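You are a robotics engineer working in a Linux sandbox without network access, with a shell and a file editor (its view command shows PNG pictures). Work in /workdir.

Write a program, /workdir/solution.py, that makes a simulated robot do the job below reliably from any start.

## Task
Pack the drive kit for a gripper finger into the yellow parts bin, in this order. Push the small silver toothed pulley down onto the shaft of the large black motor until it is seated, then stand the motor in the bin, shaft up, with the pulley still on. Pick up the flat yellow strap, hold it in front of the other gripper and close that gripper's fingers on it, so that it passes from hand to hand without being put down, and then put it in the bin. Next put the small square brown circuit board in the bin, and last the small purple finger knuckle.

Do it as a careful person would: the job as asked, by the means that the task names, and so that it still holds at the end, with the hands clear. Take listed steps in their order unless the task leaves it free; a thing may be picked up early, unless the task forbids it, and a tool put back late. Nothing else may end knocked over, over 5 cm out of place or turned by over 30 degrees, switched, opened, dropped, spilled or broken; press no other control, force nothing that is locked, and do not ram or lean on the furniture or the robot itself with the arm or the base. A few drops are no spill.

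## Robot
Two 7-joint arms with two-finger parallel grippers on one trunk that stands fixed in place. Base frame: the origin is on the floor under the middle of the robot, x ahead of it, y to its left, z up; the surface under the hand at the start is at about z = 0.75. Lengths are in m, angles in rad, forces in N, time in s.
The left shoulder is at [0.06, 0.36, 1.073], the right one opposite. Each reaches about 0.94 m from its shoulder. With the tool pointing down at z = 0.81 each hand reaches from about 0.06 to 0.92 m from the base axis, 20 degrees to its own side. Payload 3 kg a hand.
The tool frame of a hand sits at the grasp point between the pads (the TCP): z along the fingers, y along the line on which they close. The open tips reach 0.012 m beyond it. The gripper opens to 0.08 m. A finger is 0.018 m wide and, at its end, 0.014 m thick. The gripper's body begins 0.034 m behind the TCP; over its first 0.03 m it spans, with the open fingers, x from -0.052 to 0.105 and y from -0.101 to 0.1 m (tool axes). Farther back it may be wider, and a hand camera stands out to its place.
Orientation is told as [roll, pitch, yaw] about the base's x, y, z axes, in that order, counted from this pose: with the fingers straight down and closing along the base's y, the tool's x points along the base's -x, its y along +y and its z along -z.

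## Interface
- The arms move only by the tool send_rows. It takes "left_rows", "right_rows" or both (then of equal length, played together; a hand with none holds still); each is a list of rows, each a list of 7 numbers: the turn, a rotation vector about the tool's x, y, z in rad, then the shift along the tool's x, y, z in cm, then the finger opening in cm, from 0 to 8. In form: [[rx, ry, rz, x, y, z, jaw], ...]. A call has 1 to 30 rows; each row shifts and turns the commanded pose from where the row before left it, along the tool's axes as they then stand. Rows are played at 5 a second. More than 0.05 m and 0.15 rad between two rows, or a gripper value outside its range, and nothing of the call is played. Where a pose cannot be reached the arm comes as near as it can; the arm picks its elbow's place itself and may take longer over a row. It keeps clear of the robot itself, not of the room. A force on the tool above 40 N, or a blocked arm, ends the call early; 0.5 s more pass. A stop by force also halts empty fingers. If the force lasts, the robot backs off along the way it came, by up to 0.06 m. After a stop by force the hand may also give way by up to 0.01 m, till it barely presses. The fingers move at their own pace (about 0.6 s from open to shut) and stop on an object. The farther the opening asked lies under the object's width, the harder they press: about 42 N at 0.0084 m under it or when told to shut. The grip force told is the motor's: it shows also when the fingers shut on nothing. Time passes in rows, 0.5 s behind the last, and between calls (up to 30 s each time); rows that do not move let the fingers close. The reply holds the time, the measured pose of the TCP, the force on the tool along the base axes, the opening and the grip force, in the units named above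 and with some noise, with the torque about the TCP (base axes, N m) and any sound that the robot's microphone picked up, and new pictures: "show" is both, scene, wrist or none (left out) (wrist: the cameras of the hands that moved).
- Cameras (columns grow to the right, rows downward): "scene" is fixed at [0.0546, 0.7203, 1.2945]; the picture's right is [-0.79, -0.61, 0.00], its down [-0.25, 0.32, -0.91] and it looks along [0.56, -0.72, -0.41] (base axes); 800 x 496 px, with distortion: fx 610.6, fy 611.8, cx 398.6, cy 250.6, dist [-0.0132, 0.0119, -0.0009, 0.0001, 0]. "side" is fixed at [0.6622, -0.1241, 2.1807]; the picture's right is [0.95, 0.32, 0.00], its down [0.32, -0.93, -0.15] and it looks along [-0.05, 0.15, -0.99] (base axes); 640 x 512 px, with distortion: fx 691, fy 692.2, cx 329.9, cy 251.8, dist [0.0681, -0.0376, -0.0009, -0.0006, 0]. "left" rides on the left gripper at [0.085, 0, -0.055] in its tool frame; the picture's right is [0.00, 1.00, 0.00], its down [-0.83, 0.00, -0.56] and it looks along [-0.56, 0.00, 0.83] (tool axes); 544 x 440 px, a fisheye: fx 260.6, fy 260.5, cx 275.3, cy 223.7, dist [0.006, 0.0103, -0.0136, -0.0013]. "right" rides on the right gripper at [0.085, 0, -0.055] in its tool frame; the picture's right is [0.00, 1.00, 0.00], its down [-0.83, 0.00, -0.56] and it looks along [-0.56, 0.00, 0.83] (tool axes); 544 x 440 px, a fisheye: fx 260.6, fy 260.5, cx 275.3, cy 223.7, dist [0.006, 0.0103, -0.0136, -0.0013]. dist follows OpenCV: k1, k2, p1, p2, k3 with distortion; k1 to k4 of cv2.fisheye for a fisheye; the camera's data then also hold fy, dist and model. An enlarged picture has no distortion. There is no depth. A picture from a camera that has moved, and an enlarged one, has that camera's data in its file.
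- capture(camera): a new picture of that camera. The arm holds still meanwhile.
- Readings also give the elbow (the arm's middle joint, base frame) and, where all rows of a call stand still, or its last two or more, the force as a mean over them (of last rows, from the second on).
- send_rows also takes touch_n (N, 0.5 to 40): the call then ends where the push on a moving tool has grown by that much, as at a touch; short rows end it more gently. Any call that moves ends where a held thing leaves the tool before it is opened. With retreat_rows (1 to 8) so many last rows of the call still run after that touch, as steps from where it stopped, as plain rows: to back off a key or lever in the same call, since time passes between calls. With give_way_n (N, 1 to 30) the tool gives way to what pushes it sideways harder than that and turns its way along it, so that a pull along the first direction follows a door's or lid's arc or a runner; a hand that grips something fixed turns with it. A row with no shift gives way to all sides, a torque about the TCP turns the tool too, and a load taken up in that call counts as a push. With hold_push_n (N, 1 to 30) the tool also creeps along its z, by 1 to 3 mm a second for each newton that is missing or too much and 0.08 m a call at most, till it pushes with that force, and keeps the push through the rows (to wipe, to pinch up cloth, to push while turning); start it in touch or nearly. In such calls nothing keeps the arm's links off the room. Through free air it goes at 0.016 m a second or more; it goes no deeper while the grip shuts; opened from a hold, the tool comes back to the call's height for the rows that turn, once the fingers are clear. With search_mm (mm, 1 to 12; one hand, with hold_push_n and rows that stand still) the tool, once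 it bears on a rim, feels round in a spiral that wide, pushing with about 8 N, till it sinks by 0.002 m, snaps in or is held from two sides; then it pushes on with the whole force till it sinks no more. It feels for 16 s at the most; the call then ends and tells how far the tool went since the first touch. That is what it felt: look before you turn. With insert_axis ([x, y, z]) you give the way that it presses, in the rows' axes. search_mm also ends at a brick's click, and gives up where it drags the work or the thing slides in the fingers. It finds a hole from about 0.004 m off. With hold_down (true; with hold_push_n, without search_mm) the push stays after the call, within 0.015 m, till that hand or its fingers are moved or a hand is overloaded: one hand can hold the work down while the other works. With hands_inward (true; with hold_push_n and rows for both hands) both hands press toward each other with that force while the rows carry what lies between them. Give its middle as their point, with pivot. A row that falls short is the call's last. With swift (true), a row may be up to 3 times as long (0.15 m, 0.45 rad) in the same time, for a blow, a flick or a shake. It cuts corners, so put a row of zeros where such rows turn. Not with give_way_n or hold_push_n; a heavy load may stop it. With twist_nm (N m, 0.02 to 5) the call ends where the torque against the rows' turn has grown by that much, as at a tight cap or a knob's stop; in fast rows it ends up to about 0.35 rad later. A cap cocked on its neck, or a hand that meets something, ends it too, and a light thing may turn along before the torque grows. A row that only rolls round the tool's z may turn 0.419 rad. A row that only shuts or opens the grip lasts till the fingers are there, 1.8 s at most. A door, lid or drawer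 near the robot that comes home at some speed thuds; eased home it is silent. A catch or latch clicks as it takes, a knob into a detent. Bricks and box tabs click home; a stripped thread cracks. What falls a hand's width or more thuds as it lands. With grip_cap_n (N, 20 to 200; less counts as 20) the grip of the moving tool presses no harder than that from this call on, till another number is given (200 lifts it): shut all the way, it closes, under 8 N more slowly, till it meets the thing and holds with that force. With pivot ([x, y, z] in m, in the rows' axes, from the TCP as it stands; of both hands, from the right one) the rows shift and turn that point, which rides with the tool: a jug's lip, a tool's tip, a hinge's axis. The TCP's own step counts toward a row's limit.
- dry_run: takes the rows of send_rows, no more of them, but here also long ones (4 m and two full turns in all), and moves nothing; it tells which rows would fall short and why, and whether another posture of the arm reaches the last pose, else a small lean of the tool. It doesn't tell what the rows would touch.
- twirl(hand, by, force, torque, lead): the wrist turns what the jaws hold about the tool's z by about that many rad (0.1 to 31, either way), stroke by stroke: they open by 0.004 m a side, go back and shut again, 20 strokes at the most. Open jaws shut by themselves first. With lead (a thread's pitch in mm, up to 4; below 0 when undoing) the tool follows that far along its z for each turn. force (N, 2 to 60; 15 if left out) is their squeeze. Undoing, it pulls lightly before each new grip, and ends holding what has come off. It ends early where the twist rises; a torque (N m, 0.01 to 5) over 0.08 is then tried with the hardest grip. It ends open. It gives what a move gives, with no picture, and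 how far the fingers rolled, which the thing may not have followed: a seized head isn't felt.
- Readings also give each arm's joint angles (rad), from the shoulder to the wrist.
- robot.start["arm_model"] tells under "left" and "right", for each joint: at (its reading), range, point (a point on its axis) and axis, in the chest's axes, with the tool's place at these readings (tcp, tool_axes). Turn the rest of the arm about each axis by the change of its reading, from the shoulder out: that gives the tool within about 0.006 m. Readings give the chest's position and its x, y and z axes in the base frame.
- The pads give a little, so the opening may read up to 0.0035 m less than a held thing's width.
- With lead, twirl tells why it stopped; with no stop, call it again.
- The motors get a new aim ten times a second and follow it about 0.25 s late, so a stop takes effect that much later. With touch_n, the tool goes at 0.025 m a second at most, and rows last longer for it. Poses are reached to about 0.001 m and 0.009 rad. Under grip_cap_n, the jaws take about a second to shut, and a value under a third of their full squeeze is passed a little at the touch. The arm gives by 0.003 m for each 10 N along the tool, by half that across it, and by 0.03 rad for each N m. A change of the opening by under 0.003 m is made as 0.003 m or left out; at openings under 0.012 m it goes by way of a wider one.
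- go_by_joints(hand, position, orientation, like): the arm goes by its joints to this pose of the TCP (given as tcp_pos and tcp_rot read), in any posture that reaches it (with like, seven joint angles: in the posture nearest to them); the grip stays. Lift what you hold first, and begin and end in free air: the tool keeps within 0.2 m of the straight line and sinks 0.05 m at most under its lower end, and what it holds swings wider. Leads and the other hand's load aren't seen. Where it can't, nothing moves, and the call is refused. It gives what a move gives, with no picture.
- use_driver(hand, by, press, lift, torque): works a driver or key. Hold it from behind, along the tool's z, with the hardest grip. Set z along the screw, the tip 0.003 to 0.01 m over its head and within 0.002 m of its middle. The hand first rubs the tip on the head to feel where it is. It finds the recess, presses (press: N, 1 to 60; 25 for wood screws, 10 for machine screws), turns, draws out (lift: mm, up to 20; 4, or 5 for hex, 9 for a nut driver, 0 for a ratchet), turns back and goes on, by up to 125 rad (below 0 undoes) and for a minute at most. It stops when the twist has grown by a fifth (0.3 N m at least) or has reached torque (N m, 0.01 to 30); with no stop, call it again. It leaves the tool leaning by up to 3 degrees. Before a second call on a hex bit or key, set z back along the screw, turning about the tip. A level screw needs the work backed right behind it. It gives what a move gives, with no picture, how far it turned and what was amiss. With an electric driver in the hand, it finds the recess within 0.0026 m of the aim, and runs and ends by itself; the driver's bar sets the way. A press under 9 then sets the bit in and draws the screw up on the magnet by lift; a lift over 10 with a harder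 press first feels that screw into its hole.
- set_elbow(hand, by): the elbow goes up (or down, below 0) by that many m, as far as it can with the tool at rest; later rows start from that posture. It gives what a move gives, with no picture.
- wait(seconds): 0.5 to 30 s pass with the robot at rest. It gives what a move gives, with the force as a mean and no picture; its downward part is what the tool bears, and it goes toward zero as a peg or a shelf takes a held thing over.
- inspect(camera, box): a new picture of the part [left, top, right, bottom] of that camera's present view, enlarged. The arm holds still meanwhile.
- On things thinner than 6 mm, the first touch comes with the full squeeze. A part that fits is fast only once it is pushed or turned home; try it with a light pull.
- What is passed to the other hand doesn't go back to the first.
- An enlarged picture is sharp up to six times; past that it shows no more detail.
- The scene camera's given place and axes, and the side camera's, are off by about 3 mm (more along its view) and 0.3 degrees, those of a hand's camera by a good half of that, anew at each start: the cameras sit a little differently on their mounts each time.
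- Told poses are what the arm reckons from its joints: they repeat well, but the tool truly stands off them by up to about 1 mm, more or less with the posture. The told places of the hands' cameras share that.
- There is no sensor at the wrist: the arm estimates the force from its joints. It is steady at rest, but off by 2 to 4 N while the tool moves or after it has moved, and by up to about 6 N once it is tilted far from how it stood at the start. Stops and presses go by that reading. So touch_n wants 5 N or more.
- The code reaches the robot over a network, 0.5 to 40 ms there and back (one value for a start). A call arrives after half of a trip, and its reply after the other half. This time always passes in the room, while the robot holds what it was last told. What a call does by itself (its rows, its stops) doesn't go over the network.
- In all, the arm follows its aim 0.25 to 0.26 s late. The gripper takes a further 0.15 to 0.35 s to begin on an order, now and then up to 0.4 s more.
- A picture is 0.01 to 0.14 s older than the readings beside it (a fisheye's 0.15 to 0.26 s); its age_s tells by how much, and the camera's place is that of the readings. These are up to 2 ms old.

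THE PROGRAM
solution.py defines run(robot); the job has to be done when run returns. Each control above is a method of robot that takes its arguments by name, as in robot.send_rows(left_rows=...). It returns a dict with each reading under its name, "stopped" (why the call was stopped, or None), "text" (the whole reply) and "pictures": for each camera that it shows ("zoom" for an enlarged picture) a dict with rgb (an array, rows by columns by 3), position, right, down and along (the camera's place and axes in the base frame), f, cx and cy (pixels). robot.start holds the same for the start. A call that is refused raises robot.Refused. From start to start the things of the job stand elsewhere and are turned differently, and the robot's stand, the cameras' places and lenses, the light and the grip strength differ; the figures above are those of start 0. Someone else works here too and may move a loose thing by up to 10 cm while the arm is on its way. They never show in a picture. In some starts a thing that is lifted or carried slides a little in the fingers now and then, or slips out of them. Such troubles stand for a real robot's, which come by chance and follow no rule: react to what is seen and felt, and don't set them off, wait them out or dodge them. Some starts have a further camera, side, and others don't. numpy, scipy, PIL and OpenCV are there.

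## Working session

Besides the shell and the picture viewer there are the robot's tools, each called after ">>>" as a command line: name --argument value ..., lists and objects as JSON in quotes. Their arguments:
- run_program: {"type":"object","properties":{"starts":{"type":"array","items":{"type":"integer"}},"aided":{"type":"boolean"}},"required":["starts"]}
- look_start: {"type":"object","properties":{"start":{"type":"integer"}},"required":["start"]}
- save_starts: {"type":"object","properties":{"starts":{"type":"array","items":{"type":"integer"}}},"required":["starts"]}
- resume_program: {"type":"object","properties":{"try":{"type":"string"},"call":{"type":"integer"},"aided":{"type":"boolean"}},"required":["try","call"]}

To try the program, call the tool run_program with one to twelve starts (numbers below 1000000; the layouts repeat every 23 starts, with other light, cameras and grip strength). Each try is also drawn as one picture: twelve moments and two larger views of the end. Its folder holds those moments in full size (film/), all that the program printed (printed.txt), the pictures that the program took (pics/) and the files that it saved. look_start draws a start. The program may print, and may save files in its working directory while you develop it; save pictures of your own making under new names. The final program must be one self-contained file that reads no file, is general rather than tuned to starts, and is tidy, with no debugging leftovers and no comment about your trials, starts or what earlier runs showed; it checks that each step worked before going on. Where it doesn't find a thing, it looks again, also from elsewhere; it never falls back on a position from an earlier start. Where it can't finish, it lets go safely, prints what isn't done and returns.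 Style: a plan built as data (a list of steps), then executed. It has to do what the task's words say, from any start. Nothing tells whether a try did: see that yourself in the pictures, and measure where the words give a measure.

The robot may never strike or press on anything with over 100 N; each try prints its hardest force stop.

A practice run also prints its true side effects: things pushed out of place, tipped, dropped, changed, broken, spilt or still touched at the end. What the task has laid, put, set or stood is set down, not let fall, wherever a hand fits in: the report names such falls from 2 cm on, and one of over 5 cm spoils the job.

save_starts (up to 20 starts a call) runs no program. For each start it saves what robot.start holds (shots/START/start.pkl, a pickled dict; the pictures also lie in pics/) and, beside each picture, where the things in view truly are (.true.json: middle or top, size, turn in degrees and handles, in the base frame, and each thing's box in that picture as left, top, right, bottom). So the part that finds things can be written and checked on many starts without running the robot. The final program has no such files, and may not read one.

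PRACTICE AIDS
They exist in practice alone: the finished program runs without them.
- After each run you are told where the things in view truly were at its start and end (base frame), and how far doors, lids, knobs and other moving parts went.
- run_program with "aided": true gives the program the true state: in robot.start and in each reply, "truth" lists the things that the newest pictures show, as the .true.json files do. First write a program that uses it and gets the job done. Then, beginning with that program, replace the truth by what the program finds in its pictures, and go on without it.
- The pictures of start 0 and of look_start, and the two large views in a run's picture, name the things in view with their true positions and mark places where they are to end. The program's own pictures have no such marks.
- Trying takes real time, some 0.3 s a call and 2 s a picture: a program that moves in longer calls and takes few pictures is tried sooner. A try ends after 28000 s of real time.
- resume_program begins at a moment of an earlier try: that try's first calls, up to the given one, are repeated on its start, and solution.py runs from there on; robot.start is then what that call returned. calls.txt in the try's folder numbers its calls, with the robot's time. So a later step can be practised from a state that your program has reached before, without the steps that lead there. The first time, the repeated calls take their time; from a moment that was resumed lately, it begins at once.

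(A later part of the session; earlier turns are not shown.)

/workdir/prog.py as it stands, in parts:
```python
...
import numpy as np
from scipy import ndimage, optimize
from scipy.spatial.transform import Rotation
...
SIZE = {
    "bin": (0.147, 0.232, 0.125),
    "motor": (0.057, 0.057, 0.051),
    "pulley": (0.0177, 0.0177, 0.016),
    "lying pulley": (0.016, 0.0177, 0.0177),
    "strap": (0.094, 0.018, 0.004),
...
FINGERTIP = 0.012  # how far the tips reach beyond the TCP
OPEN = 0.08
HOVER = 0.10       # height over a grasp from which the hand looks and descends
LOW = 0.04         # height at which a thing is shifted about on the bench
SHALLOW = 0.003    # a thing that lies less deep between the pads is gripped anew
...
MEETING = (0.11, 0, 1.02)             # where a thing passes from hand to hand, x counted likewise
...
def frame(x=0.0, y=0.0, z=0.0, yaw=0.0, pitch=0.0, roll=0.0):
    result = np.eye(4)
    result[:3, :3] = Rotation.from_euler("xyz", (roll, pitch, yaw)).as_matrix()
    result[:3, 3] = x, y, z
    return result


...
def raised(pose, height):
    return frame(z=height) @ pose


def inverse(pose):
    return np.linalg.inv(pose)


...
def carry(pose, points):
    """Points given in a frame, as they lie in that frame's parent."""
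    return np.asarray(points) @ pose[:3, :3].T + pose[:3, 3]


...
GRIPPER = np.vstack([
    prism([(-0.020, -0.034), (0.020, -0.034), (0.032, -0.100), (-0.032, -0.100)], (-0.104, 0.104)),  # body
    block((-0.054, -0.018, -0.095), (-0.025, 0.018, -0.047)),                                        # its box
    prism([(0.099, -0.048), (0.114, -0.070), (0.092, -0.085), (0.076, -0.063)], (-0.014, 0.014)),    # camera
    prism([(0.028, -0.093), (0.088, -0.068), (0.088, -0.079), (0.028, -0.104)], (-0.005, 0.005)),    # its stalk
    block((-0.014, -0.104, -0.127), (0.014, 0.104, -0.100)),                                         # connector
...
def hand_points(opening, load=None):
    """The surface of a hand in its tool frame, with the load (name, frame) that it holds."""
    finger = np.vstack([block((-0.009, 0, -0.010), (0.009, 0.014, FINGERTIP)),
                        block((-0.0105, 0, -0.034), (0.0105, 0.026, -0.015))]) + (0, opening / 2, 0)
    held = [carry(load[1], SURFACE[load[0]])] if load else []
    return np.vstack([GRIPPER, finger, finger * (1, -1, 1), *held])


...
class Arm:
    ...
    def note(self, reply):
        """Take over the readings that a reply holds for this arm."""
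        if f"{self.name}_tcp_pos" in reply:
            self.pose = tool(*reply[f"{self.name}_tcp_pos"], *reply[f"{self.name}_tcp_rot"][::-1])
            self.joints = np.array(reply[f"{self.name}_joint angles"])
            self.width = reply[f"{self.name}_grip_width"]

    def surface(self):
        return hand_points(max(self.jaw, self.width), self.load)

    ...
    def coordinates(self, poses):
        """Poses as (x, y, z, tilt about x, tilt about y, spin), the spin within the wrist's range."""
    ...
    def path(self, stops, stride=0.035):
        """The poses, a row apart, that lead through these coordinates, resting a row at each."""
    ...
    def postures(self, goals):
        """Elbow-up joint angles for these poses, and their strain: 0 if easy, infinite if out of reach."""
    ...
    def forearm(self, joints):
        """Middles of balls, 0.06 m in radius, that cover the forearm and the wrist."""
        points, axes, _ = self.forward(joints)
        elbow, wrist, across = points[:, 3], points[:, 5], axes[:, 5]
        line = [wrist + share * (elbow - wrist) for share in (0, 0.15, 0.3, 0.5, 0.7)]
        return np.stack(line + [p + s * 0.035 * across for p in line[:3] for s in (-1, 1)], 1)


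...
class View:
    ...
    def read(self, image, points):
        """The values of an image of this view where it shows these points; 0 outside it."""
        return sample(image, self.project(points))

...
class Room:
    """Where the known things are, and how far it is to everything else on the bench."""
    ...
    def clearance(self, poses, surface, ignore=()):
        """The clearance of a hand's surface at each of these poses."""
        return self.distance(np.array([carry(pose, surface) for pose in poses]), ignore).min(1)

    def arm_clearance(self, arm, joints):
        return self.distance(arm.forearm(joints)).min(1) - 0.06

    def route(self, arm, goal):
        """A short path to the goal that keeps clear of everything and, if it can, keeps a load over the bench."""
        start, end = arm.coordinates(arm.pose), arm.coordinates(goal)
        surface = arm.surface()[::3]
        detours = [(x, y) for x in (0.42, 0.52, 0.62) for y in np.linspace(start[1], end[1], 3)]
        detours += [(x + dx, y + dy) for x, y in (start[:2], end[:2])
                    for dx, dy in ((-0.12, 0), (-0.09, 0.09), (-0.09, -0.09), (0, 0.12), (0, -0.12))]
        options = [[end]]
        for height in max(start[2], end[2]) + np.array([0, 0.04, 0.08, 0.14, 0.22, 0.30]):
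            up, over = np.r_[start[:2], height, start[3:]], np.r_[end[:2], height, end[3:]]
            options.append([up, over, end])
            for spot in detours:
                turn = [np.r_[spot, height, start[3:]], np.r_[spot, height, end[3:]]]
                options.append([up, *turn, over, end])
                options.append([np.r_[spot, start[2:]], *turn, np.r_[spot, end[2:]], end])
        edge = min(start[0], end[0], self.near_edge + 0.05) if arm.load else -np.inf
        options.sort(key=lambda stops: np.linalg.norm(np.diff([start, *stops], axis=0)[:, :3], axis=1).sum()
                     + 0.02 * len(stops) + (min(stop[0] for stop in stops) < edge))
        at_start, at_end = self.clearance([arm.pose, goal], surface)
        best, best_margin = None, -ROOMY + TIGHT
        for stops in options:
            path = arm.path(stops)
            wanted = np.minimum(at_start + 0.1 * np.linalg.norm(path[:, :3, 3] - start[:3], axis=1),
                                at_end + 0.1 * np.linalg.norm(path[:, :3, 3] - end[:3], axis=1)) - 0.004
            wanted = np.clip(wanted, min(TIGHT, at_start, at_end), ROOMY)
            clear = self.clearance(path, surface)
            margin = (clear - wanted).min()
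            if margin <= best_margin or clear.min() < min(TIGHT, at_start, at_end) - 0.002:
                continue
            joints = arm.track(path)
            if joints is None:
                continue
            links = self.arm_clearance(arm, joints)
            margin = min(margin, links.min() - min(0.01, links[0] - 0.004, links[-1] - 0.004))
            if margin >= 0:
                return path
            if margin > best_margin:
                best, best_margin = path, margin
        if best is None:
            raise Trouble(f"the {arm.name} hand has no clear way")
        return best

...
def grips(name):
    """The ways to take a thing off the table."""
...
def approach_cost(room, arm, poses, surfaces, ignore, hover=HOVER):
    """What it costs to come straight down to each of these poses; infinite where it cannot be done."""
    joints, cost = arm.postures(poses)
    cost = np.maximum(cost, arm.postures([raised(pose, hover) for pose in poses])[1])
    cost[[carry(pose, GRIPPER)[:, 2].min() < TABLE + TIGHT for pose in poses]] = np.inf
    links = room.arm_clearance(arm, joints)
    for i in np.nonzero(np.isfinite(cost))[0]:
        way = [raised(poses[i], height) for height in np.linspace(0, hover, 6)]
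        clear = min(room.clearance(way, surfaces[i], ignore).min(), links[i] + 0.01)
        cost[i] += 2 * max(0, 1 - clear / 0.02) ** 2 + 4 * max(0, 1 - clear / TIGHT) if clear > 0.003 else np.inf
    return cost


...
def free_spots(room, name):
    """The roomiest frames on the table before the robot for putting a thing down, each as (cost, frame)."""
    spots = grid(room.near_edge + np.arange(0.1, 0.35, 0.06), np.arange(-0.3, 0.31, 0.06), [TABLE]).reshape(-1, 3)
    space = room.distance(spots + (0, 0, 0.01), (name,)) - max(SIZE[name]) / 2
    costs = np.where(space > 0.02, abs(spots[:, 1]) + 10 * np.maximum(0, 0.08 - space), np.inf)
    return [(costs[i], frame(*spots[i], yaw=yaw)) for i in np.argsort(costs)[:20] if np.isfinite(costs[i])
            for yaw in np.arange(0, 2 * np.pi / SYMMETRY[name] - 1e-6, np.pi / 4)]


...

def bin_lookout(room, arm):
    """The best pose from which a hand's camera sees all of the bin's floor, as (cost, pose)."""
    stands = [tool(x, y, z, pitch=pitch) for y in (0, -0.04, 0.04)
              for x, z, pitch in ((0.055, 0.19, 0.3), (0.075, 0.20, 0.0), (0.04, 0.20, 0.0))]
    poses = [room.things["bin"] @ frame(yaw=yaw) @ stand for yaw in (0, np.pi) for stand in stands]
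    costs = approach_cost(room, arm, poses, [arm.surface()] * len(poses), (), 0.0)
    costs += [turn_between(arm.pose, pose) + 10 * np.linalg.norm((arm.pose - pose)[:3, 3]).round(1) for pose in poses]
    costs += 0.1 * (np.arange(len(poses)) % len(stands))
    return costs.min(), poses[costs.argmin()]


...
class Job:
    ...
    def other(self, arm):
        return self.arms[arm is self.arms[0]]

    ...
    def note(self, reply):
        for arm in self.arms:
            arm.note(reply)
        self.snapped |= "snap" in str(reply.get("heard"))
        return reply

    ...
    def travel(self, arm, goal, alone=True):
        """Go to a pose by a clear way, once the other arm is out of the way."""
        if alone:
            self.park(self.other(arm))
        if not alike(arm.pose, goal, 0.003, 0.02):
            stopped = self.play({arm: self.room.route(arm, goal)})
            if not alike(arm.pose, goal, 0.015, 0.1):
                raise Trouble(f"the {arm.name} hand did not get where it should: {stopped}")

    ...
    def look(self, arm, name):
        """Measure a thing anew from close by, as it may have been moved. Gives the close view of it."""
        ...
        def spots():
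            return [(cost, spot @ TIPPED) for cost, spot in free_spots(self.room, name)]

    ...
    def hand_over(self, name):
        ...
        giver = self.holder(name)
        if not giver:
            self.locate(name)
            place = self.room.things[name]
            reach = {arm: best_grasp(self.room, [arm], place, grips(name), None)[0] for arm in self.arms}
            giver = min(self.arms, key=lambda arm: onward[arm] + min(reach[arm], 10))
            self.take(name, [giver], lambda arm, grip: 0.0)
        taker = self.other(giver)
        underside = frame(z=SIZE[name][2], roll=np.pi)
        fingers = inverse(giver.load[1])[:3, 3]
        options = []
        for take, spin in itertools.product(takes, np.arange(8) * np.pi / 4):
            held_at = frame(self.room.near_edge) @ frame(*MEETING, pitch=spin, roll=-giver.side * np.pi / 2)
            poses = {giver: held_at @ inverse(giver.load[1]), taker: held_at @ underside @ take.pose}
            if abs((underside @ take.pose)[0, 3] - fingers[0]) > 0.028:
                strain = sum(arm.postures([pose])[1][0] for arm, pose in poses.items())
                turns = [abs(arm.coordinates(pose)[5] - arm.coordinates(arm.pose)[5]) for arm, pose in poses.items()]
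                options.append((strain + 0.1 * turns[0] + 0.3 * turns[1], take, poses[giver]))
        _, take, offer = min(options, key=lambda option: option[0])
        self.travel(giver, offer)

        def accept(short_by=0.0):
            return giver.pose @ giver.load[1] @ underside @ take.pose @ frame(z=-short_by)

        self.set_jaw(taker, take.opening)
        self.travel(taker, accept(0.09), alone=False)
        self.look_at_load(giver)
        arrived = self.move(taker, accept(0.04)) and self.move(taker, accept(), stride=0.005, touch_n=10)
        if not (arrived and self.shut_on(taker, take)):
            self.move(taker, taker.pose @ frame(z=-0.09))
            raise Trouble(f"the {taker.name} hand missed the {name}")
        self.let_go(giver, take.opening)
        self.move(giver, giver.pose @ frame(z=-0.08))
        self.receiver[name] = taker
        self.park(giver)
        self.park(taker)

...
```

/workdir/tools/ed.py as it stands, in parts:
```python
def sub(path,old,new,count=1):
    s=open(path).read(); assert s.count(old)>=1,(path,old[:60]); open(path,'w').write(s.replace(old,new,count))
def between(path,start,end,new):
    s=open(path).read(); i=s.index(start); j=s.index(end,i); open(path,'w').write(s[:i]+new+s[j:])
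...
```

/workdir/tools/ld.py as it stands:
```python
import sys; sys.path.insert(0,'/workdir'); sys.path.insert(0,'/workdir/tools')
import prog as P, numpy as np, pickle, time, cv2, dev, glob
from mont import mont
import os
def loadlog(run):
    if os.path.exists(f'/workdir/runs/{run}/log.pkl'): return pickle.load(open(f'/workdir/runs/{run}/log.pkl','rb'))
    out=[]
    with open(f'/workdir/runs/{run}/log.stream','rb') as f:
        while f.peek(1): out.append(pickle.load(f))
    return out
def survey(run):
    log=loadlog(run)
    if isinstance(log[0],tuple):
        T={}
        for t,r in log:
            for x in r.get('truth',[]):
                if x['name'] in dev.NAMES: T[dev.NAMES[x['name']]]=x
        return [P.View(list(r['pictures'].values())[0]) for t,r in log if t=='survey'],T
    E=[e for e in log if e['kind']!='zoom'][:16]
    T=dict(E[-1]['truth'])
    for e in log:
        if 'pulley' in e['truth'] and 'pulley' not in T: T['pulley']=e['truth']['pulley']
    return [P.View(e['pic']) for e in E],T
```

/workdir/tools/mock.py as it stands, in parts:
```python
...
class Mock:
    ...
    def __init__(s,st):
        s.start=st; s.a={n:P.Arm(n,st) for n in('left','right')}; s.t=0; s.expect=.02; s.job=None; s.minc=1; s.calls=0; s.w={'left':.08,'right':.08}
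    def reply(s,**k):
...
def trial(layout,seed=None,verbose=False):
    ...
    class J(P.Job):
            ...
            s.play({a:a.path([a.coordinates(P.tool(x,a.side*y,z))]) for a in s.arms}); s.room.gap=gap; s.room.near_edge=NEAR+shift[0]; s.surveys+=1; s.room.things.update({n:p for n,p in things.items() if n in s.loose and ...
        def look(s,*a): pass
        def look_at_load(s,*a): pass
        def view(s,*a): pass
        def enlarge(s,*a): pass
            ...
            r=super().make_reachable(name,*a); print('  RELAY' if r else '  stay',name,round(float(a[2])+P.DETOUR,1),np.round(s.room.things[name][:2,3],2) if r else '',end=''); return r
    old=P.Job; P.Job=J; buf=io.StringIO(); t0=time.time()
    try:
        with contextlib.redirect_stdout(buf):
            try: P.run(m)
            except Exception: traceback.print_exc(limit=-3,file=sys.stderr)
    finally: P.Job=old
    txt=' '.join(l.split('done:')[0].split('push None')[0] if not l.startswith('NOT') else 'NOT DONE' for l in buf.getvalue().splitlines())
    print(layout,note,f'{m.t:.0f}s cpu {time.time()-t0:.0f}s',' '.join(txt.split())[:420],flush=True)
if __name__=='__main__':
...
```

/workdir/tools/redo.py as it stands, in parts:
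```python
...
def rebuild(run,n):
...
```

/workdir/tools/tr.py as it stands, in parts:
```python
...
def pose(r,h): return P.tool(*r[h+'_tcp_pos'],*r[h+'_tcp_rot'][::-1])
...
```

```bash
cd /workdir && head -c 300 solution.py && cat > /tmp/c.py <<'EOF'
import sys,glob,os,json,numpy as np
sys.path.insert(0,'/workdir'); import prog as P
run=sys.argv[1]
calls=[l.split() for l in open(f'/workdir/runs/{run}/calls.txt') if l[0].isdigit()]
pics=sorted([f for f in glob.glob(f'/workdir/runs/{run}/pics/*.json') if not os.path.basename(f).startswith('000')],key=lambda f:int(os.path.basename(f).split('_')[0]))
pc=[c for c in calls if c[3] in('capture','inspect')]
for c,f in zip(pc,pics):
    if c[3]=='capture' and int(c[0])>41 and int(c[0])<int(sys.argv[2]):
        j=json.load(open(f)); y=np.array(j['right']); d=np.array(j['down']); a=np.array(j['along']); x=-.83*d-.56*a; z=-.56*d+.83*a
        tcp=np.array(j['position'])-.085*x+.055*z
        print(c[0],c[1],os.path.basename(f)[:-5],np.round(tcp,3),'x',np.round(x,1),'z',np.round(z,1))
print([(c[0],c[3]) for c in calls if c[3] not in('capture','inspect','wait','send_rows')])
EOF
python /tmp/c.py 030_start223 175; sed -n '112,150p' runs/030_start223/calls.txt | awk '{printf "%s:%s%s ",$1,$2,($4=="send_rows"?"":substr($4,1,2))}'
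```

```text
import sys
sys.path.insert(0,"/workdir/tools")
import dev
def run(robot): dev.run(robot,until=None)
46 66.6 054_right [ 0.632 -0.152  0.866] x [-0.9 -0.5 -0. ] z [ 0. -0. -1.]
55 82.7 066_right [ 0.632 -0.149  0.807] x [-0.8 -0.6 -0. ] z [ 0. -0. -1.]
59 87.8 071_right [ 0.617 -0.303  0.863] x [-0.7  0.7 -0. ] z [ 0. -0. -1.]
62 88.9 074_right [ 0.617 -0.303  0.863] x [-0.7  0.7 -0. ] z [ 0. -0. -1.]
71 101.6 085_right [ 0.617 -0.302  0.92 ] x [-0.7  0.7 -0. ] z [ 0. -0. -1.]
76 111.9 091_right [ 0.618 -0.306  0.932] x [ 0.3 -0.9  0.2] z [ 0.1 -0.2 -1. ]
88 154.9 106_right [ 0.618 -0.304  0.9  ] x [-0.5  0.8 -0.3] z [ 0.1 -0.2 -1. ]
106 190.9 127_left [ 0.671 -0.061  0.898] x [-0.7 -0.7 -0. ] z [ 0.  0. -1.]
116 208.2 139_left [0.688 0.137 0.957] x [-0.4 -0.9 -0. ] z [ 0.  0. -1.]
125 226.3 149_left [0.716 0.232 0.95 ] x [-0.4 -0.9 -0. ] z [ 0.  0. -1.]
131 243.1 156_right [ 0.567 -0.168  0.862] x [ 0.2 -1.  -0. ] z [-0.  0. -1.]
143 261.9 170_right [ 0.568 -0.16   0.802] x [ 0.1 -0.9  0.5] z [ 0.1 -0.5 -0.9]
149 276.8 177_right [ 0.506 -0.017  1.022] x [-0.9 -0.4 -0. ] z [-0.4  0.9  0. ]
162 308.2 191_left [0.758 0.181 0.956] x [0.4 0.9 0.3] z [ 0.3  0.2 -0.9]
171 325.0 201_left [0.664 0.113 0.94 ] x [0.4 0.9 0.3] z [ 0.1  0.3 -1. ]
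[('43', 'go_by_joints'), ('103', 'go_by_joints')]
112:202.0 113:203.3 114:207.2 115:208.2wa 116:208.2ca 117:210.3 118:217.6 119:218.3 120:220.3 121:221.4 122:223.7 123:225.3 124:226.3wa 125:226.3ca 126:226.3in 127:233.2 128:239.8 129:242.1 130:243.1wa 131:243.1ca 132:243.2in 133:244.8 134:245.7 135:250.0 136:251.9 137:253.6 138:255.5 139:258.4 140:259.6 141:260.9 142:261.9wa 143:261.9ca 144:262.0in 145:271.2 146:272.3 147:275.8 148:276.8wa 149:276.8ca 150:276.8in 
```

```bash
cd /workdir && for r in 030_start224 030_start229 027_start214; do echo $r; python /tmp/c.py $r 200 | awk '{ if ($0 ~ /z \[ *-?0\. +-?0\. +-1\.\]/) next; print }'; done; cat tools/redo.py | head -30
```

```text
030_start224
45 71.2 053_right [ 0.711 -0.078  0.899] x [-0.7  0.7  0.1] z [-0.1  0.1 -1. ]
126 221.5 151_left [ 0.589 -0.133  0.801] x [0.8 0.4 0.5] z [ 0.4  0.2 -0.9]
133 239.1 159_left [0.505 0.013 1.021] x [-0.9  0.4 -0. ] z [-0.4 -0.9  0. ]
144 266.3 172_right [0.708 0.063 0.954] x [ 1.  -0.   0.3] z [ 0.3 -0.2 -0.9]
153 283.0 182_right [0.611 0.127 0.94 ] x [ 1.  -0.   0.3] z [ 0.3 -0.  -1. ]
170 319.8 201_left [ 0.513 -0.061  0.805] x [0.2 0.9 0.5] z [ 0.1  0.4 -0.9]
174 328.0 205_left [0.704 0.068 0.956] x [ 1.  -0.   0.2] z [ 0.2 -0.2 -1. ]
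183 344.9 215_left [0.609 0.126 0.939] x [ 1.  -0.   0.3] z [ 0.3 -0.  -1. ]
[]
030_start229
143 262.2 169_right [ 0.49  -0.114  0.801] x [-0.  -0.9  0.5] z [-0.  -0.5 -0.9]
149 276.3 176_right [ 0.506 -0.015  1.02 ] x [-0.9 -0.4 -0. ] z [-0.4  0.9  0. ]
162 307.9 191_left [0.792 0.064 0.954] x [1.  0.  0.3] z [ 0.3 -0.2 -0.9]
171 324.9 201_left [0.69  0.122 0.94 ] x [1.  0.  0.3] z [ 0.3  0.  -1. ]
187 364.1 219_left [0.45  0.084 0.81 ] x [-0.9  0.2  0.5] z [-0.4  0.1 -0.9]
192 376.0 224_left [0.793 0.064 0.954] x [1.  0.  0.3] z [ 0.3 -0.2 -0.9]
[('73', 'go_by_joints'), ('128', 'go_by_joints')]
027_start214
121 197.8 144_right [ 0.472 -0.139  0.802] x [ 0.7 -0.5  0.5] z [ 0.4 -0.3 -0.9]
128 213.7 152_right [ 0.504 -0.014  1.019] x [-0.9 -0.4 -0. ] z [-0.4  0.9 -0. ]
140 241.4 166_left [0.592 0.169 0.955] x [ 0.1 -0.9  0.3] z [-0.1 -0.3 -0.9]
149 259.2 176_left [0.642 0.275 0.94 ] x [ 0.1 -1.   0.3] z [ 0.  -0.3 -1. ]
165 295.4 194_left [0.611 0.014 0.809] x [-0.7  0.6  0.5] z [-0.3  0.3 -0.9]
170 305.7 200_left [0.597 0.167 0.955] x [ 0.1 -0.9  0.3] z [-0.1 -0.3 -0.9]
179 323.2 210_left [0.641 0.275 0.94 ] x [ 0.1 -1.   0.3] z [ 0.  -0.3 -1. ]
199 349.0 231_left [0.749 0.451 1.281] x [0.8 0.5 0.3] z [ 0.3  0.2 -0.9]
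[]
"""helpers: rebuild a Job's room from a run's log"""
import sys; sys.path.insert(0,'/workdir/tools')
from ld import *
np.set_printoptions(suppress=True,precision=3,linewidth=170)
def rebuild(run,n):
    log=loadlog(run)
    s=int(run.split('start')[1])
    class R: start=pickle.load(open(f'/workdir/shots/{s%23}/start.pkl','rb'))
    j=P.Job(R)
    E=[e for e in log if e['tag']=='survey'][:16]; later=[e for e in log if e['tag']!='survey'][0]
    V=[P.View(e['pic'],later['tint'][e['cam']],e['arms'][e['cam']]['pose'][:3,:3]@later['mount'][e['cam']]) for e in E]
    for name in P.SIZE: j.room.place(name,P.find(name,V))
    j.room.map_obstacles(V)
    e=[e for e in log if e['n']<=n][-1]; j.room.things=dict(e['things'])
    T=pickle.load(open(f'/workdir/runs/{run}/trace.pkl','rb'))
    for t in T[:n]:
        for a in j.arms: a.note(t['rep'])
    for a in j.arms: a.load=e['arms'][a.name]['load']
    return j,log,V
```

```bash
cd /workdir && cat > /tmp/d.py <<'EOF'
import sys; sys.path.insert(0,'/workdir/tools')
from redo import *
for run in sys.argv[1:]:
    j,log,V=rebuild(run,60); j.room.things={}
    T=pickle.load(open(f'/workdir/runs/{run}/trace.pkl','rb')); print(run,j.room.near_edge)
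    last={}
    for t in T:
        for a in j.arms:
            a.note(t['rep'])
            if a.name in last and np.allclose(last[a.name],a.joints,atol=.01): continue
            last[a.name]=a.joints
            h=j.room.clearance([a.pose],P.hand_points(a.width))[0]; l=j.room.arm_clearance(a,a.joints[None])[0]
            if min(h,l)<.03 and a.pose[2,3]>.93: print(' ',t['n'],a.name,a.pose[:3,3],'z',a.pose[:3,2].round(1),f'hand {h*1000:.0f} arm {l*1000:.0f}')
EOF
OMP_NUM_THREADS=1 python /tmp/d.py 031_start229 031_start224 2>&1 | tail -30; grep -n "done" runs/031_start229/full.txt | cut -c1-80; printf 'def run(robot): pass\n' > solution.py
```

```text
031_start229 0.3899999999999999
  12 right [ 0.641 -0.42   1.28 ] z [-0. -0. -1.] hand 76 arm 30
  17 right [ 0.78  -0.4    1.281] z [ 0.3 -0.1 -0.9] hand 76 arm 19
  154 right [ 0.535 -0.087  1.02 ] z [-0.4  0.9 -0. ] hand 14 arm 26
031_start224 0.3899999999999999
  17 right [ 0.78 -0.4   1.28] z [ 0.3 -0.1 -0.9] hand 84 arm 19
2:[44s #41] done: survey the bench
9:[98s #70] done: slide the pulley onto the motor's shaft
11:[130s #83] done: press the pulley home
14:[172s #106] done: stand the motor in the bin
21:[276s #157] done: pass the strap from hand to hand
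23:[301s #171] done: put the strap in the bin
28:[367s #199] done: put the circuit board in the bin
32:[412s #224] done: put the knuckle in the bin
```

```bash
cd /workdir && python /tmp/c.py 030_start224 150 | cut -c1-60; sed -n '126,142p' runs/030_start224/calls.txt | awk '{printf "%s:%s%s ",$1,$2,($4=="send_rows"?"":substr($4,1,2))}'
```

```text
45 71.2 053_right [ 0.711 -0.078  0.899] x [-0.7  0.7  0.1] 
61 103.0 074_right [ 0.632 -0.052  0.866] x [-0. -1. -0.] z 
70 119.9 085_right [ 0.632 -0.05   0.806] x [-0. -1. -0.] z 
74 124.5 090_right [ 0.73  -0.121  0.862] x [ 0.5 -0.9  0. ]
77 125.6 093_right [ 0.73  -0.121  0.862] x [ 0.5 -0.9  0. ]
86 141.6 104_right [ 0.732 -0.118  0.914] x [ 0.5 -0.9  0. ]
91 152.1 110_right [ 0.736 -0.121  0.901] x [-0.7  0.7 -0. ]
101 169.3 122_right [0.642 0.114 0.954] x [-1.  0. -0.] z [ 
109 185.8 131_right [0.705 0.083 0.95 ] x [-1.  0. -0.] z [ 
114 201.5 137_left [ 0.596 -0.131  0.862] x [ 0.9  0.5 -0. ]
126 221.5 151_left [ 0.589 -0.133  0.801] x [0.8 0.4 0.5] z 
133 239.1 159_left [0.505 0.013 1.021] x [-0.9  0.4 -0. ] z 
144 266.3 172_right [0.708 0.063 0.954] x [ 1.  -0.   0.3] z
[]
126:221.5ca 127:221.5in 128:229.9 129:233.4 130:234.6 131:238.1 132:239.1wa 133:239.1ca 134:239.1in 135:243.4 136:245.7 137:246.8 138:248.0 139:249.5 140:253.6 141:257.2 142:265.2 
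```

>>> resume_program --try "030_start229" --call 154 --aided true

```text
start 229: the program ran to its end; ended at 285 s after 0 calls; force stops 0; side effects: motor strap is still touched; picture: runs/032_start229/film.png
truly, at the start (base frame, m): large stepper motor shaft middle [0.609, 0.05, 0.809], turned to 0.0 degrees (shut 0.0, open 360.0); large stepper motor middle [0.613, 0.051, 0.775], turned 9.0 degrees; spares bin top [0.745, 0.125, 0.754], turned 2.0 degrees; yellow motor strap middle [0.561, -0.23, 0.752], turned -100.0 degrees; parts bin middle [0.745, 0.125, 0.812], turned 2.0 degrees; brown prototype board middle [0.454, 0.084, 0.752], turned 74.0 degrees; small purple finger knuckle middle [0.398, 0.303, 0.756], turned -90.0 degrees; boom signal wire middle [0.685, -0.283, 0.98]; boom forearm middle [0.667, -0.358, 1.056], turned to 0.0 degrees (shut 0.0, open 25.0); boom servo wire middle [0.697, -0.288, 0.966]; boom upper link middle [0.662, -0.389, 0.987], turned to -0.0 degrees (shut 0.0, open 20.0); boom video cable middle [0.731, -0.294, 0.98]; camera head lead middle [0.776, -0.262, 1.01]; press lever middle [0.766, 0.58, 1.031], turned to -0.0 degrees (shut 0.0, open 125.0); camera head middle [0.793, -0.214, 1.034], turned to 0.0 degrees (shut 0.0, open 40.0); lens focus ring middle [0.822, -0.177, 1.041], turned to 0.0 degrees (shut 0.0, open 120.0)
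truly, at the end (base frame, m): large stepper motor shaft middle [0.725, 0.112, 0.813], turned to -0.0 degrees (shut 0.0, open 360.0); large stepper motor middle [0.73, 0.112, 0.779], turned 2.0 degrees; spares bin top [0.745, 0.125, 0.754], turned 2.0 degrees; yellow motor strap middle [0.502, -0.003, 1.021], turned 179.0 degrees; parts bin middle [0.745, 0.125, 0.813], turned 2.0 degrees; brown prototype board middle [0.454, 0.084, 0.752], turned 74.0 degrees; small purple finger knuckle middle [0.398, 0.303, 0.756], turned -90.0 degrees; black cable clip middle [0.484, 0.017, 0.755], turned 63.0 degrees; boom signal wire middle [0.685, -0.283, 0.98]; toothed pulley middle [0.725, 0.112, 0.814], turned -9.0 degrees; boom servo wire middle [0.697, -0.288, 0.966]; camera head middle [0.793, -0.214, 1.034], turned to 0.0 degrees (shut 0.0, open 40.0); lens focus ring middle [0.822, -0.177, 1.041], turned to 0.0 degrees (shut 0.0, open 120.0); boom video cable middle [0.731, -0.294, 0.98]; camera head lead middle [0.776, -0.262, 1.01]; boom forearm middle [0.667, -0.358, 1.056], turned to 0.0 degrees (shut 0.0, open 25.0)
truly, parts that move: large stepper motor shaft turns from 0 (shut) to 360 (open) degrees: 0 at the start, 0 to 0 on the way, -0 at the end; boom forearm turns from 0 (shut) to 25 (open) degrees: 0 at the start, 0 to 0 on the way, 0 at the end; boom upper link turns from 0 (shut) to 20 (open) degrees: -0 at the start, -0 to -0 on the way, -0 at the end; press lever turns from 0 (shut) to 125 (open) degrees: -0 at the start, -0 to -0 on the way, -0 at the end; camera head turns from 0 (shut) to 40 (open) degrees: 0 at the start, 0 to 0 on the way, 0 at the end; lens focus ring turns from 0 (shut) to 120 (open) degrees: 0 at the start, 0 to 0 on the way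, 0 at the end; boom turntable turns from 0 (shut) to 20 (open) degrees: -0 at the start, -0 to -0 on the way, -0 at the end; parts scale tare button slides from 0 (shut) to 2 (open) mm: -0 at the start, -0 to -0 on the way, -0 at the end
```

>>> resume_program --try "030_start229" --call 156 --aided true

```text
start 229: the program ran to its end; ended at 293 s after 0 calls; force stops 0; side effects: motor strap is still touched; picture: runs/033_start229/film.png
truly, at the start (base frame, m): large stepper motor shaft middle [0.609, 0.05, 0.809], turned to 0.0 degrees (shut 0.0, open 360.0); large stepper motor middle [0.613, 0.051, 0.775], turned 9.0 degrees; spares bin top [0.745, 0.125, 0.754], turned 2.0 degrees; yellow motor strap middle [0.561, -0.23, 0.752], turned -100.0 degrees; parts bin middle [0.745, 0.125, 0.812], turned 2.0 degrees; brown prototype board middle [0.454, 0.084, 0.752], turned 74.0 degrees; small purple finger knuckle middle [0.398, 0.303, 0.756], turned -90.0 degrees; boom signal wire middle [0.685, -0.283, 0.98]; boom forearm middle [0.667, -0.358, 1.056], turned to 0.0 degrees (shut 0.0, open 25.0); boom servo wire middle [0.697, -0.288, 0.966]; boom upper link middle [0.662, -0.389, 0.987], turned to -0.0 degrees (shut 0.0, open 20.0); boom video cable middle [0.731, -0.294, 0.98]; camera head lead middle [0.776, -0.262, 1.01]; press lever middle [0.766, 0.58, 1.031], turned to -0.0 degrees (shut 0.0, open 125.0); camera head middle [0.793, -0.214, 1.034], turned to 0.0 degrees (shut 0.0, open 40.0); lens focus ring middle [0.822, -0.177, 1.041], turned to 0.0 degrees (shut 0.0, open 120.0)
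truly, at the end (base frame, m): large stepper motor middle [0.73, 0.112, 0.779], turned 2.0 degrees; yellow motor strap middle [0.502, -0.003, 1.021], turned 179.0 degrees; parts bin middle [0.745, 0.125, 0.813], turned 2.0 degrees; brown prototype board middle [0.454, 0.084, 0.752], turned 74.0 degrees; small purple finger knuckle middle [0.398, 0.303, 0.756], turned -90.0 degrees; boom forearm middle [0.667, -0.359, 1.056], turned to 0.0 degrees (shut 0.0, open 25.0); black cable clip middle [0.484, 0.017, 0.755], turned 63.0 degrees; boom signal wire middle [0.685, -0.283, 0.98]; boom upper link middle [0.662, -0.389, 0.987], turned to -0.0 degrees (shut 0.0, open 20.0); boom servo wire middle [0.697, -0.288, 0.966]; boom video cable middle [0.731, -0.294, 0.98]; toothed pulley middle [0.725, 0.112, 0.814], turned -9.0 degrees; camera head lead middle [0.776, -0.262, 1.01]; camera head middle [0.792, -0.213, 1.034], turned to 0.0 degrees (shut 0.0, open 40.0); boom turntable middle [0.707, -0.299, 0.852], turned to 0.3 degrees (shut 0.0, open 20.0); lens focus ring middle [0.821, -0.177, 1.041], turned to 0.0 degrees (shut 0.0, open 120.0)
truly, parts that move: large stepper motor shaft turns from 0 (shut) to 360 (open) degrees: 0 at the start, 0 to 0 on the way, 0 at the end; boom forearm turns from 0 (shut) to 25 (open) degrees: 0 at the start, 0 to 0 on the way, 0 at the end; boom upper link turns from 0 (shut) to 20 (open) degrees: -0 at the start, -0 to -0 on the way, -0 at the end; press lever turns from 0 (shut) to 125 (open) degrees: -0 at the start, -0 to -0 on the way, -0 at the end; camera head turns from 0 (shut) to 40 (open) degrees: 0 at the start, 0 to 0 on the way, 0 at the end; lens focus ring turns from 0 (shut) to 120 (open) degrees: 0 at the start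, 0 to 0 on the way, 0 at the end; boom turntable turns from 0 (shut) to 20 (open) degrees: -0 at the start, -0 to 0.3 on the way, 0.3 at the end
```

>>> resume_program --try "030_start224" --call 77 --aided true

```text
start 224: the program ran to its end; ended at 126 s after 0 calls; force stops 0; side effects: motor pulley is still touched; picture: runs/034_start224/film.png
truly, at the start (base frame, m): large stepper motor shaft middle [0.709, -0.078, 0.809], turned to 0.0 degrees (shut 0.0, open 360.0); large stepper motor middle [0.712, -0.081, 0.775], turned -48.0 degrees; spares bin top [0.665, 0.126, 0.754], turned -2.0 degrees; yellow motor strap middle [0.595, -0.13, 0.752], turned 30.0 degrees; parts bin middle [0.665, 0.126, 0.812], turned -2.0 degrees; brown prototype board middle [0.51, -0.064, 0.752], turned 166.0 degrees; small purple finger knuckle middle [0.428, 0.037, 0.756], turned 15.0 degrees; boom forearm middle [0.667, -0.358, 1.056], turned to 0.0 degrees (shut 0.0, open 25.0); boom signal wire middle [0.685, -0.283, 0.98]; boom servo wire middle [0.697, -0.288, 0.966]; camera head middle [0.793, -0.214, 1.034], turned to 0.0 degrees (shut 0.0, open 40.0); camera head lead middle [0.776, -0.262, 1.01]; boom video cable middle [0.731, -0.294, 0.98]; lens focus ring middle [0.822, -0.177, 1.041], turned to 0.0 degrees (shut 0.0, open 120.0); boom upper link middle [0.662, -0.389, 0.987], turned to -0.0 degrees (shut 0.0, open 20.0); boom turntable middle [0.707, -0.299, 0.852], turned to -0.0 degrees (shut 0.0, open 20.0)
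truly, at the end (base frame, m): large stepper motor shaft middle [0.73, -0.119, 0.809], turned to 0.0 degrees (shut 0.0, open 360.0); large stepper motor middle [0.733, -0.122, 0.775], turned -46.0 degrees; spares bin top [0.665, 0.126, 0.754], turned -2.0 degrees; yellow motor strap middle [0.595, -0.13, 0.752], turned 30.0 degrees; parts bin middle [0.665, 0.126, 0.812], turned -2.0 degrees; brown prototype board middle [0.51, -0.064, 0.752], turned 166.0 degrees; small purple finger knuckle middle [0.428, 0.037, 0.756], turned 15.0 degrees; toothed pulley middle [0.729, -0.121, 0.855], turned 118.0 degrees; boom turntable middle [0.707, -0.299, 0.852], turned to -0.0 degrees (shut 0.0, open 20.0); boom servo wire middle [0.697, -0.288, 0.966]; boom signal wire middle [0.685, -0.283, 0.98]; camera head middle [0.793, -0.214, 1.034], turned to 0.0 degrees (shut 0.0, open 40.0); lens focus ring middle [0.822, -0.177, 1.041], turned to 0.0 degrees (shut 0.0, open 120.0); boom video cable middle [0.731, -0.294, 0.98]; camera head lead middle [0.776, -0.262, 1.01]; orange motor wire middle [0.729, -0.382, 0.805]
truly, parts that move: large stepper motor shaft turns from 0 (shut) to 360 (open) degrees: 0 at the start, 0 to 0 on the way, 0 at the end; boom forearm turns from 0 (shut) to 25 (open) degrees: 0 at the start, 0 to 0 on the way, 0 at the end; camera head turns from 0 (shut) to 40 (open) degrees: 0 at the start, 0 to 0 on the way, 0 at the end; lens focus ring turns from 0 (shut) to 120 (open) degrees: 0 at the start, 0 to 0 on the way, 0 at the end; boom upper link turns from 0 (shut) to 20 (open) degrees: -0 at the start, -0 to -0 on the way, -0 at the end; boom turntable turns from 0 (shut) to 20 (open) degrees: -0 at the start, -0 to -0 on the way, -0 at the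 end; press lever turns from 0 (shut) to 125 (open) degrees: -0 at the start, -0 to -0 on the way, -0 at the end
```

```bash
cd /workdir && cat solution.py | head -3
```

```text
def run(robot): pass
```

>>> resume_program --try "030_start224" --call 101 --aided true

```text
start 224: the program ran to its end; ended at 169 s after 0 calls; force stops 0; side effects: none; picture: runs/035_start224/film.png
truly, at the start (base frame, m): large stepper motor shaft middle [0.709, -0.078, 0.809], turned to 0.0 degrees (shut 0.0, open 360.0); large stepper motor middle [0.712, -0.081, 0.775], turned -48.0 degrees; spares bin top [0.665, 0.126, 0.754], turned -2.0 degrees; yellow motor strap middle [0.595, -0.13, 0.752], turned 30.0 degrees; parts bin middle [0.665, 0.126, 0.812], turned -2.0 degrees; brown prototype board middle [0.51, -0.064, 0.752], turned 166.0 degrees; small purple finger knuckle middle [0.428, 0.037, 0.756], turned 15.0 degrees; boom forearm middle [0.667, -0.358, 1.056], turned to 0.0 degrees (shut 0.0, open 25.0); boom signal wire middle [0.685, -0.283, 0.98]; boom servo wire middle [0.697, -0.288, 0.966]; camera head middle [0.793, -0.214, 1.034], turned to 0.0 degrees (shut 0.0, open 40.0); camera head lead middle [0.776, -0.262, 1.01]; boom video cable middle [0.731, -0.294, 0.98]; lens focus ring middle [0.822, -0.177, 1.041], turned to 0.0 degrees (shut 0.0, open 120.0); boom upper link middle [0.662, -0.389, 0.987], turned to -0.0 degrees (shut 0.0, open 20.0); boom turntable middle [0.707, -0.299, 0.852], turned to -0.0 degrees (shut 0.0, open 20.0)
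truly, at the end (base frame, m): large stepper motor shaft middle [0.64, 0.114, 0.966], turned to -0.0 degrees (shut 0.0, open 360.0); large stepper motor middle [0.644, 0.114, 0.932], turned -2.0 degrees; spares bin top [0.665, 0.126, 0.754], turned -2.0 degrees; yellow motor strap middle [0.595, -0.13, 0.752], turned 30.0 degrees; parts bin middle [0.665, 0.126, 0.812], turned -2.0 degrees; brown prototype board middle [0.51, -0.064, 0.752], turned 166.0 degrees; small purple finger knuckle middle [0.428, 0.037, 0.756], turned 15.0 degrees; toothed pulley middle [0.64, 0.114, 0.967], turned 162.0 degrees; black cable clip middle [0.522, 0.046, 0.755], turned 63.0 degrees; lens focus ring middle [0.822, -0.177, 1.044], turned to 0.0 degrees (shut 0.0, open 120.0); camera head middle [0.793, -0.214, 1.036], turned to -0.1 degrees (shut 0.0, open 40.0); boom signal wire middle [0.685, -0.283, 0.981]; boom servo wire middle [0.697, -0.288, 0.967]; boom video cable middle [0.731, -0.294, 0.981]; parts scale middle [1.013, 0.16, 0.759], turned 90.0 degrees; mug middle [0.958, 0.36, 0.797], turned 60.0 degrees
truly, parts that move: large stepper motor shaft turns from 0 (shut) to 360 (open) degrees: 0 at the start, 0 to 0 on the way, -0 at the end; boom forearm turns from 0 (shut) to 25 (open) degrees: 0 at the start, -0.5 to 0 on the way, -0.5 at the end; camera head turns from 0 (shut) to 40 (open) degrees: 0 at the start, -0.1 to 0 on the way, -0.1 at the end; lens focus ring turns from 0 (shut) to 120 (open) degrees: 0 at the start, 0 to 0 on the way, 0 at the end; boom upper link turns from 0 (shut) to 20 (open) degrees: -0 at the start, -0 to -0 on the way, -0 at the end; boom turntable turns from 0 (shut) to 20 (open) degrees: -0 at the start, -0 to -0 on the way,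 -0 at the end
```

```bash
cd /workdir && cp v/good_030.py solution.py && rm -rf v/src_030 && cp -r src v/src_030 && cat > /tmp/e.py <<'EOF'
import sys; sys.path.insert(0,'/workdir/tools')
from ed import *
sub(A,'from scipy import ndimage, optimize','from scipy import ndimage, optimize, spatial')
sub(A,'''OPEN = 0.08
''','''OPEN = 0.08
LINK = 0.06        # radius of the balls that stand for the forearm and the wrist
''')
sub(A,'''LOW = 0.04 ''','''APART = 0.09       # how far the hands draw back from each other when a thing passes between them
LOW = 0.04 ''')
sub(A,'"""Middles of balls, 0.06 m in radius, that cover the forearm and the wrist."""','"""For rows of joint angles, the middles of the balls that cover the forearm and the wrist."""')
s=open(A).read().rstrip('\n')+'''

    def distance(self, points):
        """How far these points are from the hand, its load and the forearm; infinite where they are far off."""
        parts = (carry(self.pose, self.surface()), 0), (self.forearm(self.joints[None])[0], LINK)
        return np.min([spatial.KDTree(middles).query(points, distance_upper_bound=0.1 + radius)[0] - radius
                       for middles, radius in parts], 0)


'''
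open(A,'w').write(s)
sub(C,'.min(1) - 0.06','.min(1) - LINK')
sub(C,'''    def route(self, arm, goal):
        """A short path to the goal that keeps clear of everything and, if it can, keeps a load over the bench."""
''','''    def route(self, arm, other, goal):
        """A short path to the goal, clear of the room and the other arm, that keeps a load over the bench if it can."""
        def gaps(rows):
            points = np.array(rows)
            return np.minimum(self.distance(points), other.distance(points)).min(1)

''')
sub(C,'at_start, at_end = self.clearance([arm.pose, goal], surface)','at_start, at_end = gaps([carry(arm.pose, surface), carry(goal, surface)])')
sub(C,'clear = self.clearance(path, surface)','clear = gaps([carry(pose, surface) for pose in path])')
sub(C,'''            links = self.arm_clearance(arm, joints)
''','''            links = gaps(arm.forearm(joints)) - LINK
''')
sub(C,'''    joints, cost = arm.postures(poses)
    cost = np.maximum(cost, arm.postures([raised(pose, hover) for pose in poses])[1])
''','''    postures = [arm.postures([raised(pose, height) for pose in poses]) for height in (0, hover)]
    cost = np.max([strain for _, strain in postures], 0)
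''')
sub(C,'''    links = room.arm_clearance(arm, joints)
''','''    links = np.min([room.arm_clearance(arm, joints) for joints, _ in postures], 0)
''')
sub(C,'''    costs = np.where(space > 0.02, abs(spots[:, 1]) + 10 * np.maximum(0, 0.08 - space), np.inf)
''','''    headroom = np.min([room.distance(spots + (0, 0, height)) for height in (0.2, 0.3, 0.4)], 0)
    cramp = np.maximum(0, 0.08 - space) + np.maximum(0, 0.14 - headroom)
    costs = np.where(space > 0.02, abs(spots[:, 1]) + 10 * cramp, np.inf)
''')
sub(C,'''def bin_lookout(''','''def meeting(room, giver, taker, takes):
    """The best way to pass the giver's load on with one of these grips.

    Gives the giver's pose and the grip, which is made from the thing's underside.
    """
    def cost(arm, pose, weight):
        way = [pose, pose @ frame(z=-APART)]
        joints, strain = arm.postures(way)
        clear = min(room.clearance(way, hand_points(OPEN)).min(), room.arm_clearance(arm, joints).min())
        turn = abs(arm.coordinates(pose)[5] - arm.coordinates(arm.pose)[5])
        return strain.max() + 3 * max(0, 1 - clear / 0.045) + weight * turn

    fingers = inverse(giver.load[1])[0, 3]
    takes = [take for take in takes if abs((underside(take.name) @ take.pose)[0, 3] - fingers) > 0.028]
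    options = []
    for take, y, spin in itertools.product(takes, (0, 0.05, -0.05, 0.1, -0.1), np.arange(8) * np.pi / 4):
        place = frame(room.near_edge, y) @ frame(*MEETING, pitch=spin, roll=-giver.side * np.pi / 2)
        offer, accept = place @ inverse(giver.load[1]), place @ underside(take.name) @ take.pose
        options.append((cost(giver, offer, 0.1) + cost(taker, accept, 0.3) + 2 * abs(y), offer, take))
    return min(options, key=lambda option: option[0])[1:]


def bin_lookout(''')
sub(C,'''def meeting(''','''def underside(name):
    """A thing's frame turned upside down, in its own."""
    return frame(z=SIZE[name][2], roll=np.pi)


def meeting(''')
sub(D,'self.room.route(arm, goal)','self.room.route(arm, self.other(arm), goal)')
between(D,'        underside = frame(','        self.travel(giver, offer)','        offer, take = meeting(self.room, giver, taker, takes)\n')
sub(D,'@ underside @ take.pose @ frame(z=-short_by)','@ underside(name) @ take.pose @ frame(z=-short_by)')
sub(D,'accept(0.09)','accept(APART)')
sub(D,'taker.pose @ frame(z=-0.09)','taker.pose @ frame(z=-APART)')
sub(D,'giver.pose @ frame(z=-0.08)','giver.pose @ frame(z=-APART)')
M='/workdir/tools/mock.py'
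sub(M,"                s.t+=.2\n","""                s.t+=.2
                if s.job and s.job.surveys:
                    o=s.a['left' if n=='right' else 'right']; pts=P.carry(a.pose,P.GRIPPER[::5]); op=P.carry(o.pose,P.GRIPPER[::3]); room=P.Room.__new__(P.Room); room.__dict__.update(s.job.room.__dict__,things={})
                    from scipy import spatial
                    hi=pts[pts[:,2]>.9]; st=s.step
                    for k,v in(('hand',spatial.KDTree(op).query(pts,distance_upper_bound=.1)[0].min()),('boom',min(room.distance(hi).min() if len(hi) else 1,room.arm_clearance(a,a.joints[None])[0]+.01))):
                        if v<s.mins.get(k,(1,))[0]: s.mins[k]=(v,st,n[0],np.round(a.pose[:3,3],2).tolist())
""")
sub(M,"s.minc=1;","s.mins={}; s.step='';")
sub(M,"        def look(s,*a): pass\n","""        def look(s,*a): pass
        def hand_over(s,n): m.step='HO'; super().hand_over(n); m.step=''
""")
sub(M,"""f'{m.t:.0f}s cpu {time.time()-t0:.0f}s',' '.join(txt.split())[:420],flush=True)""","""f'{m.t:.0f}s cpu {time.time()-t0:.0f}s',*[f'{k} {v[0]*1000:.0f} {v[1]} {v[2]} {v[3] if v[0]<.02 else ""}' for k,v in m.mins.items()],'|',' '.join(txt.replace('reset left','').replace('reset right','').split())[:420],flush=True)""")
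EOF
python /tmp/e.py && cat src/a_base.py src/b_view.py src/c_room.py src/d_job.py > prog.py && awk 'length>120' prog.py; (OMP_NUM_THREADS=1 python tools/mock.py -1 0 1 2 3 4 5 6 7 8 9 10 11 > /tmp/m1.txt 2>&1 & OMP_NUM_THREADS=1 python tools/mock.py -1 12 13 14 15 16 17 18 19 20 21 22 > /tmp/m2.txt 2>&1; wait); cat /tmp/m1.txt /tmp/m2.txt | sed -E 's/\([-0-9]+,[-0-9]+\) //g; s/\[[a-z]+ clear [^]]*\]//g' | cut -c1-210 | tail -30
```

```text
Still running in the background as job /tmp/bash_jobs.1000/e6e156ceabff (pid 9868).
```

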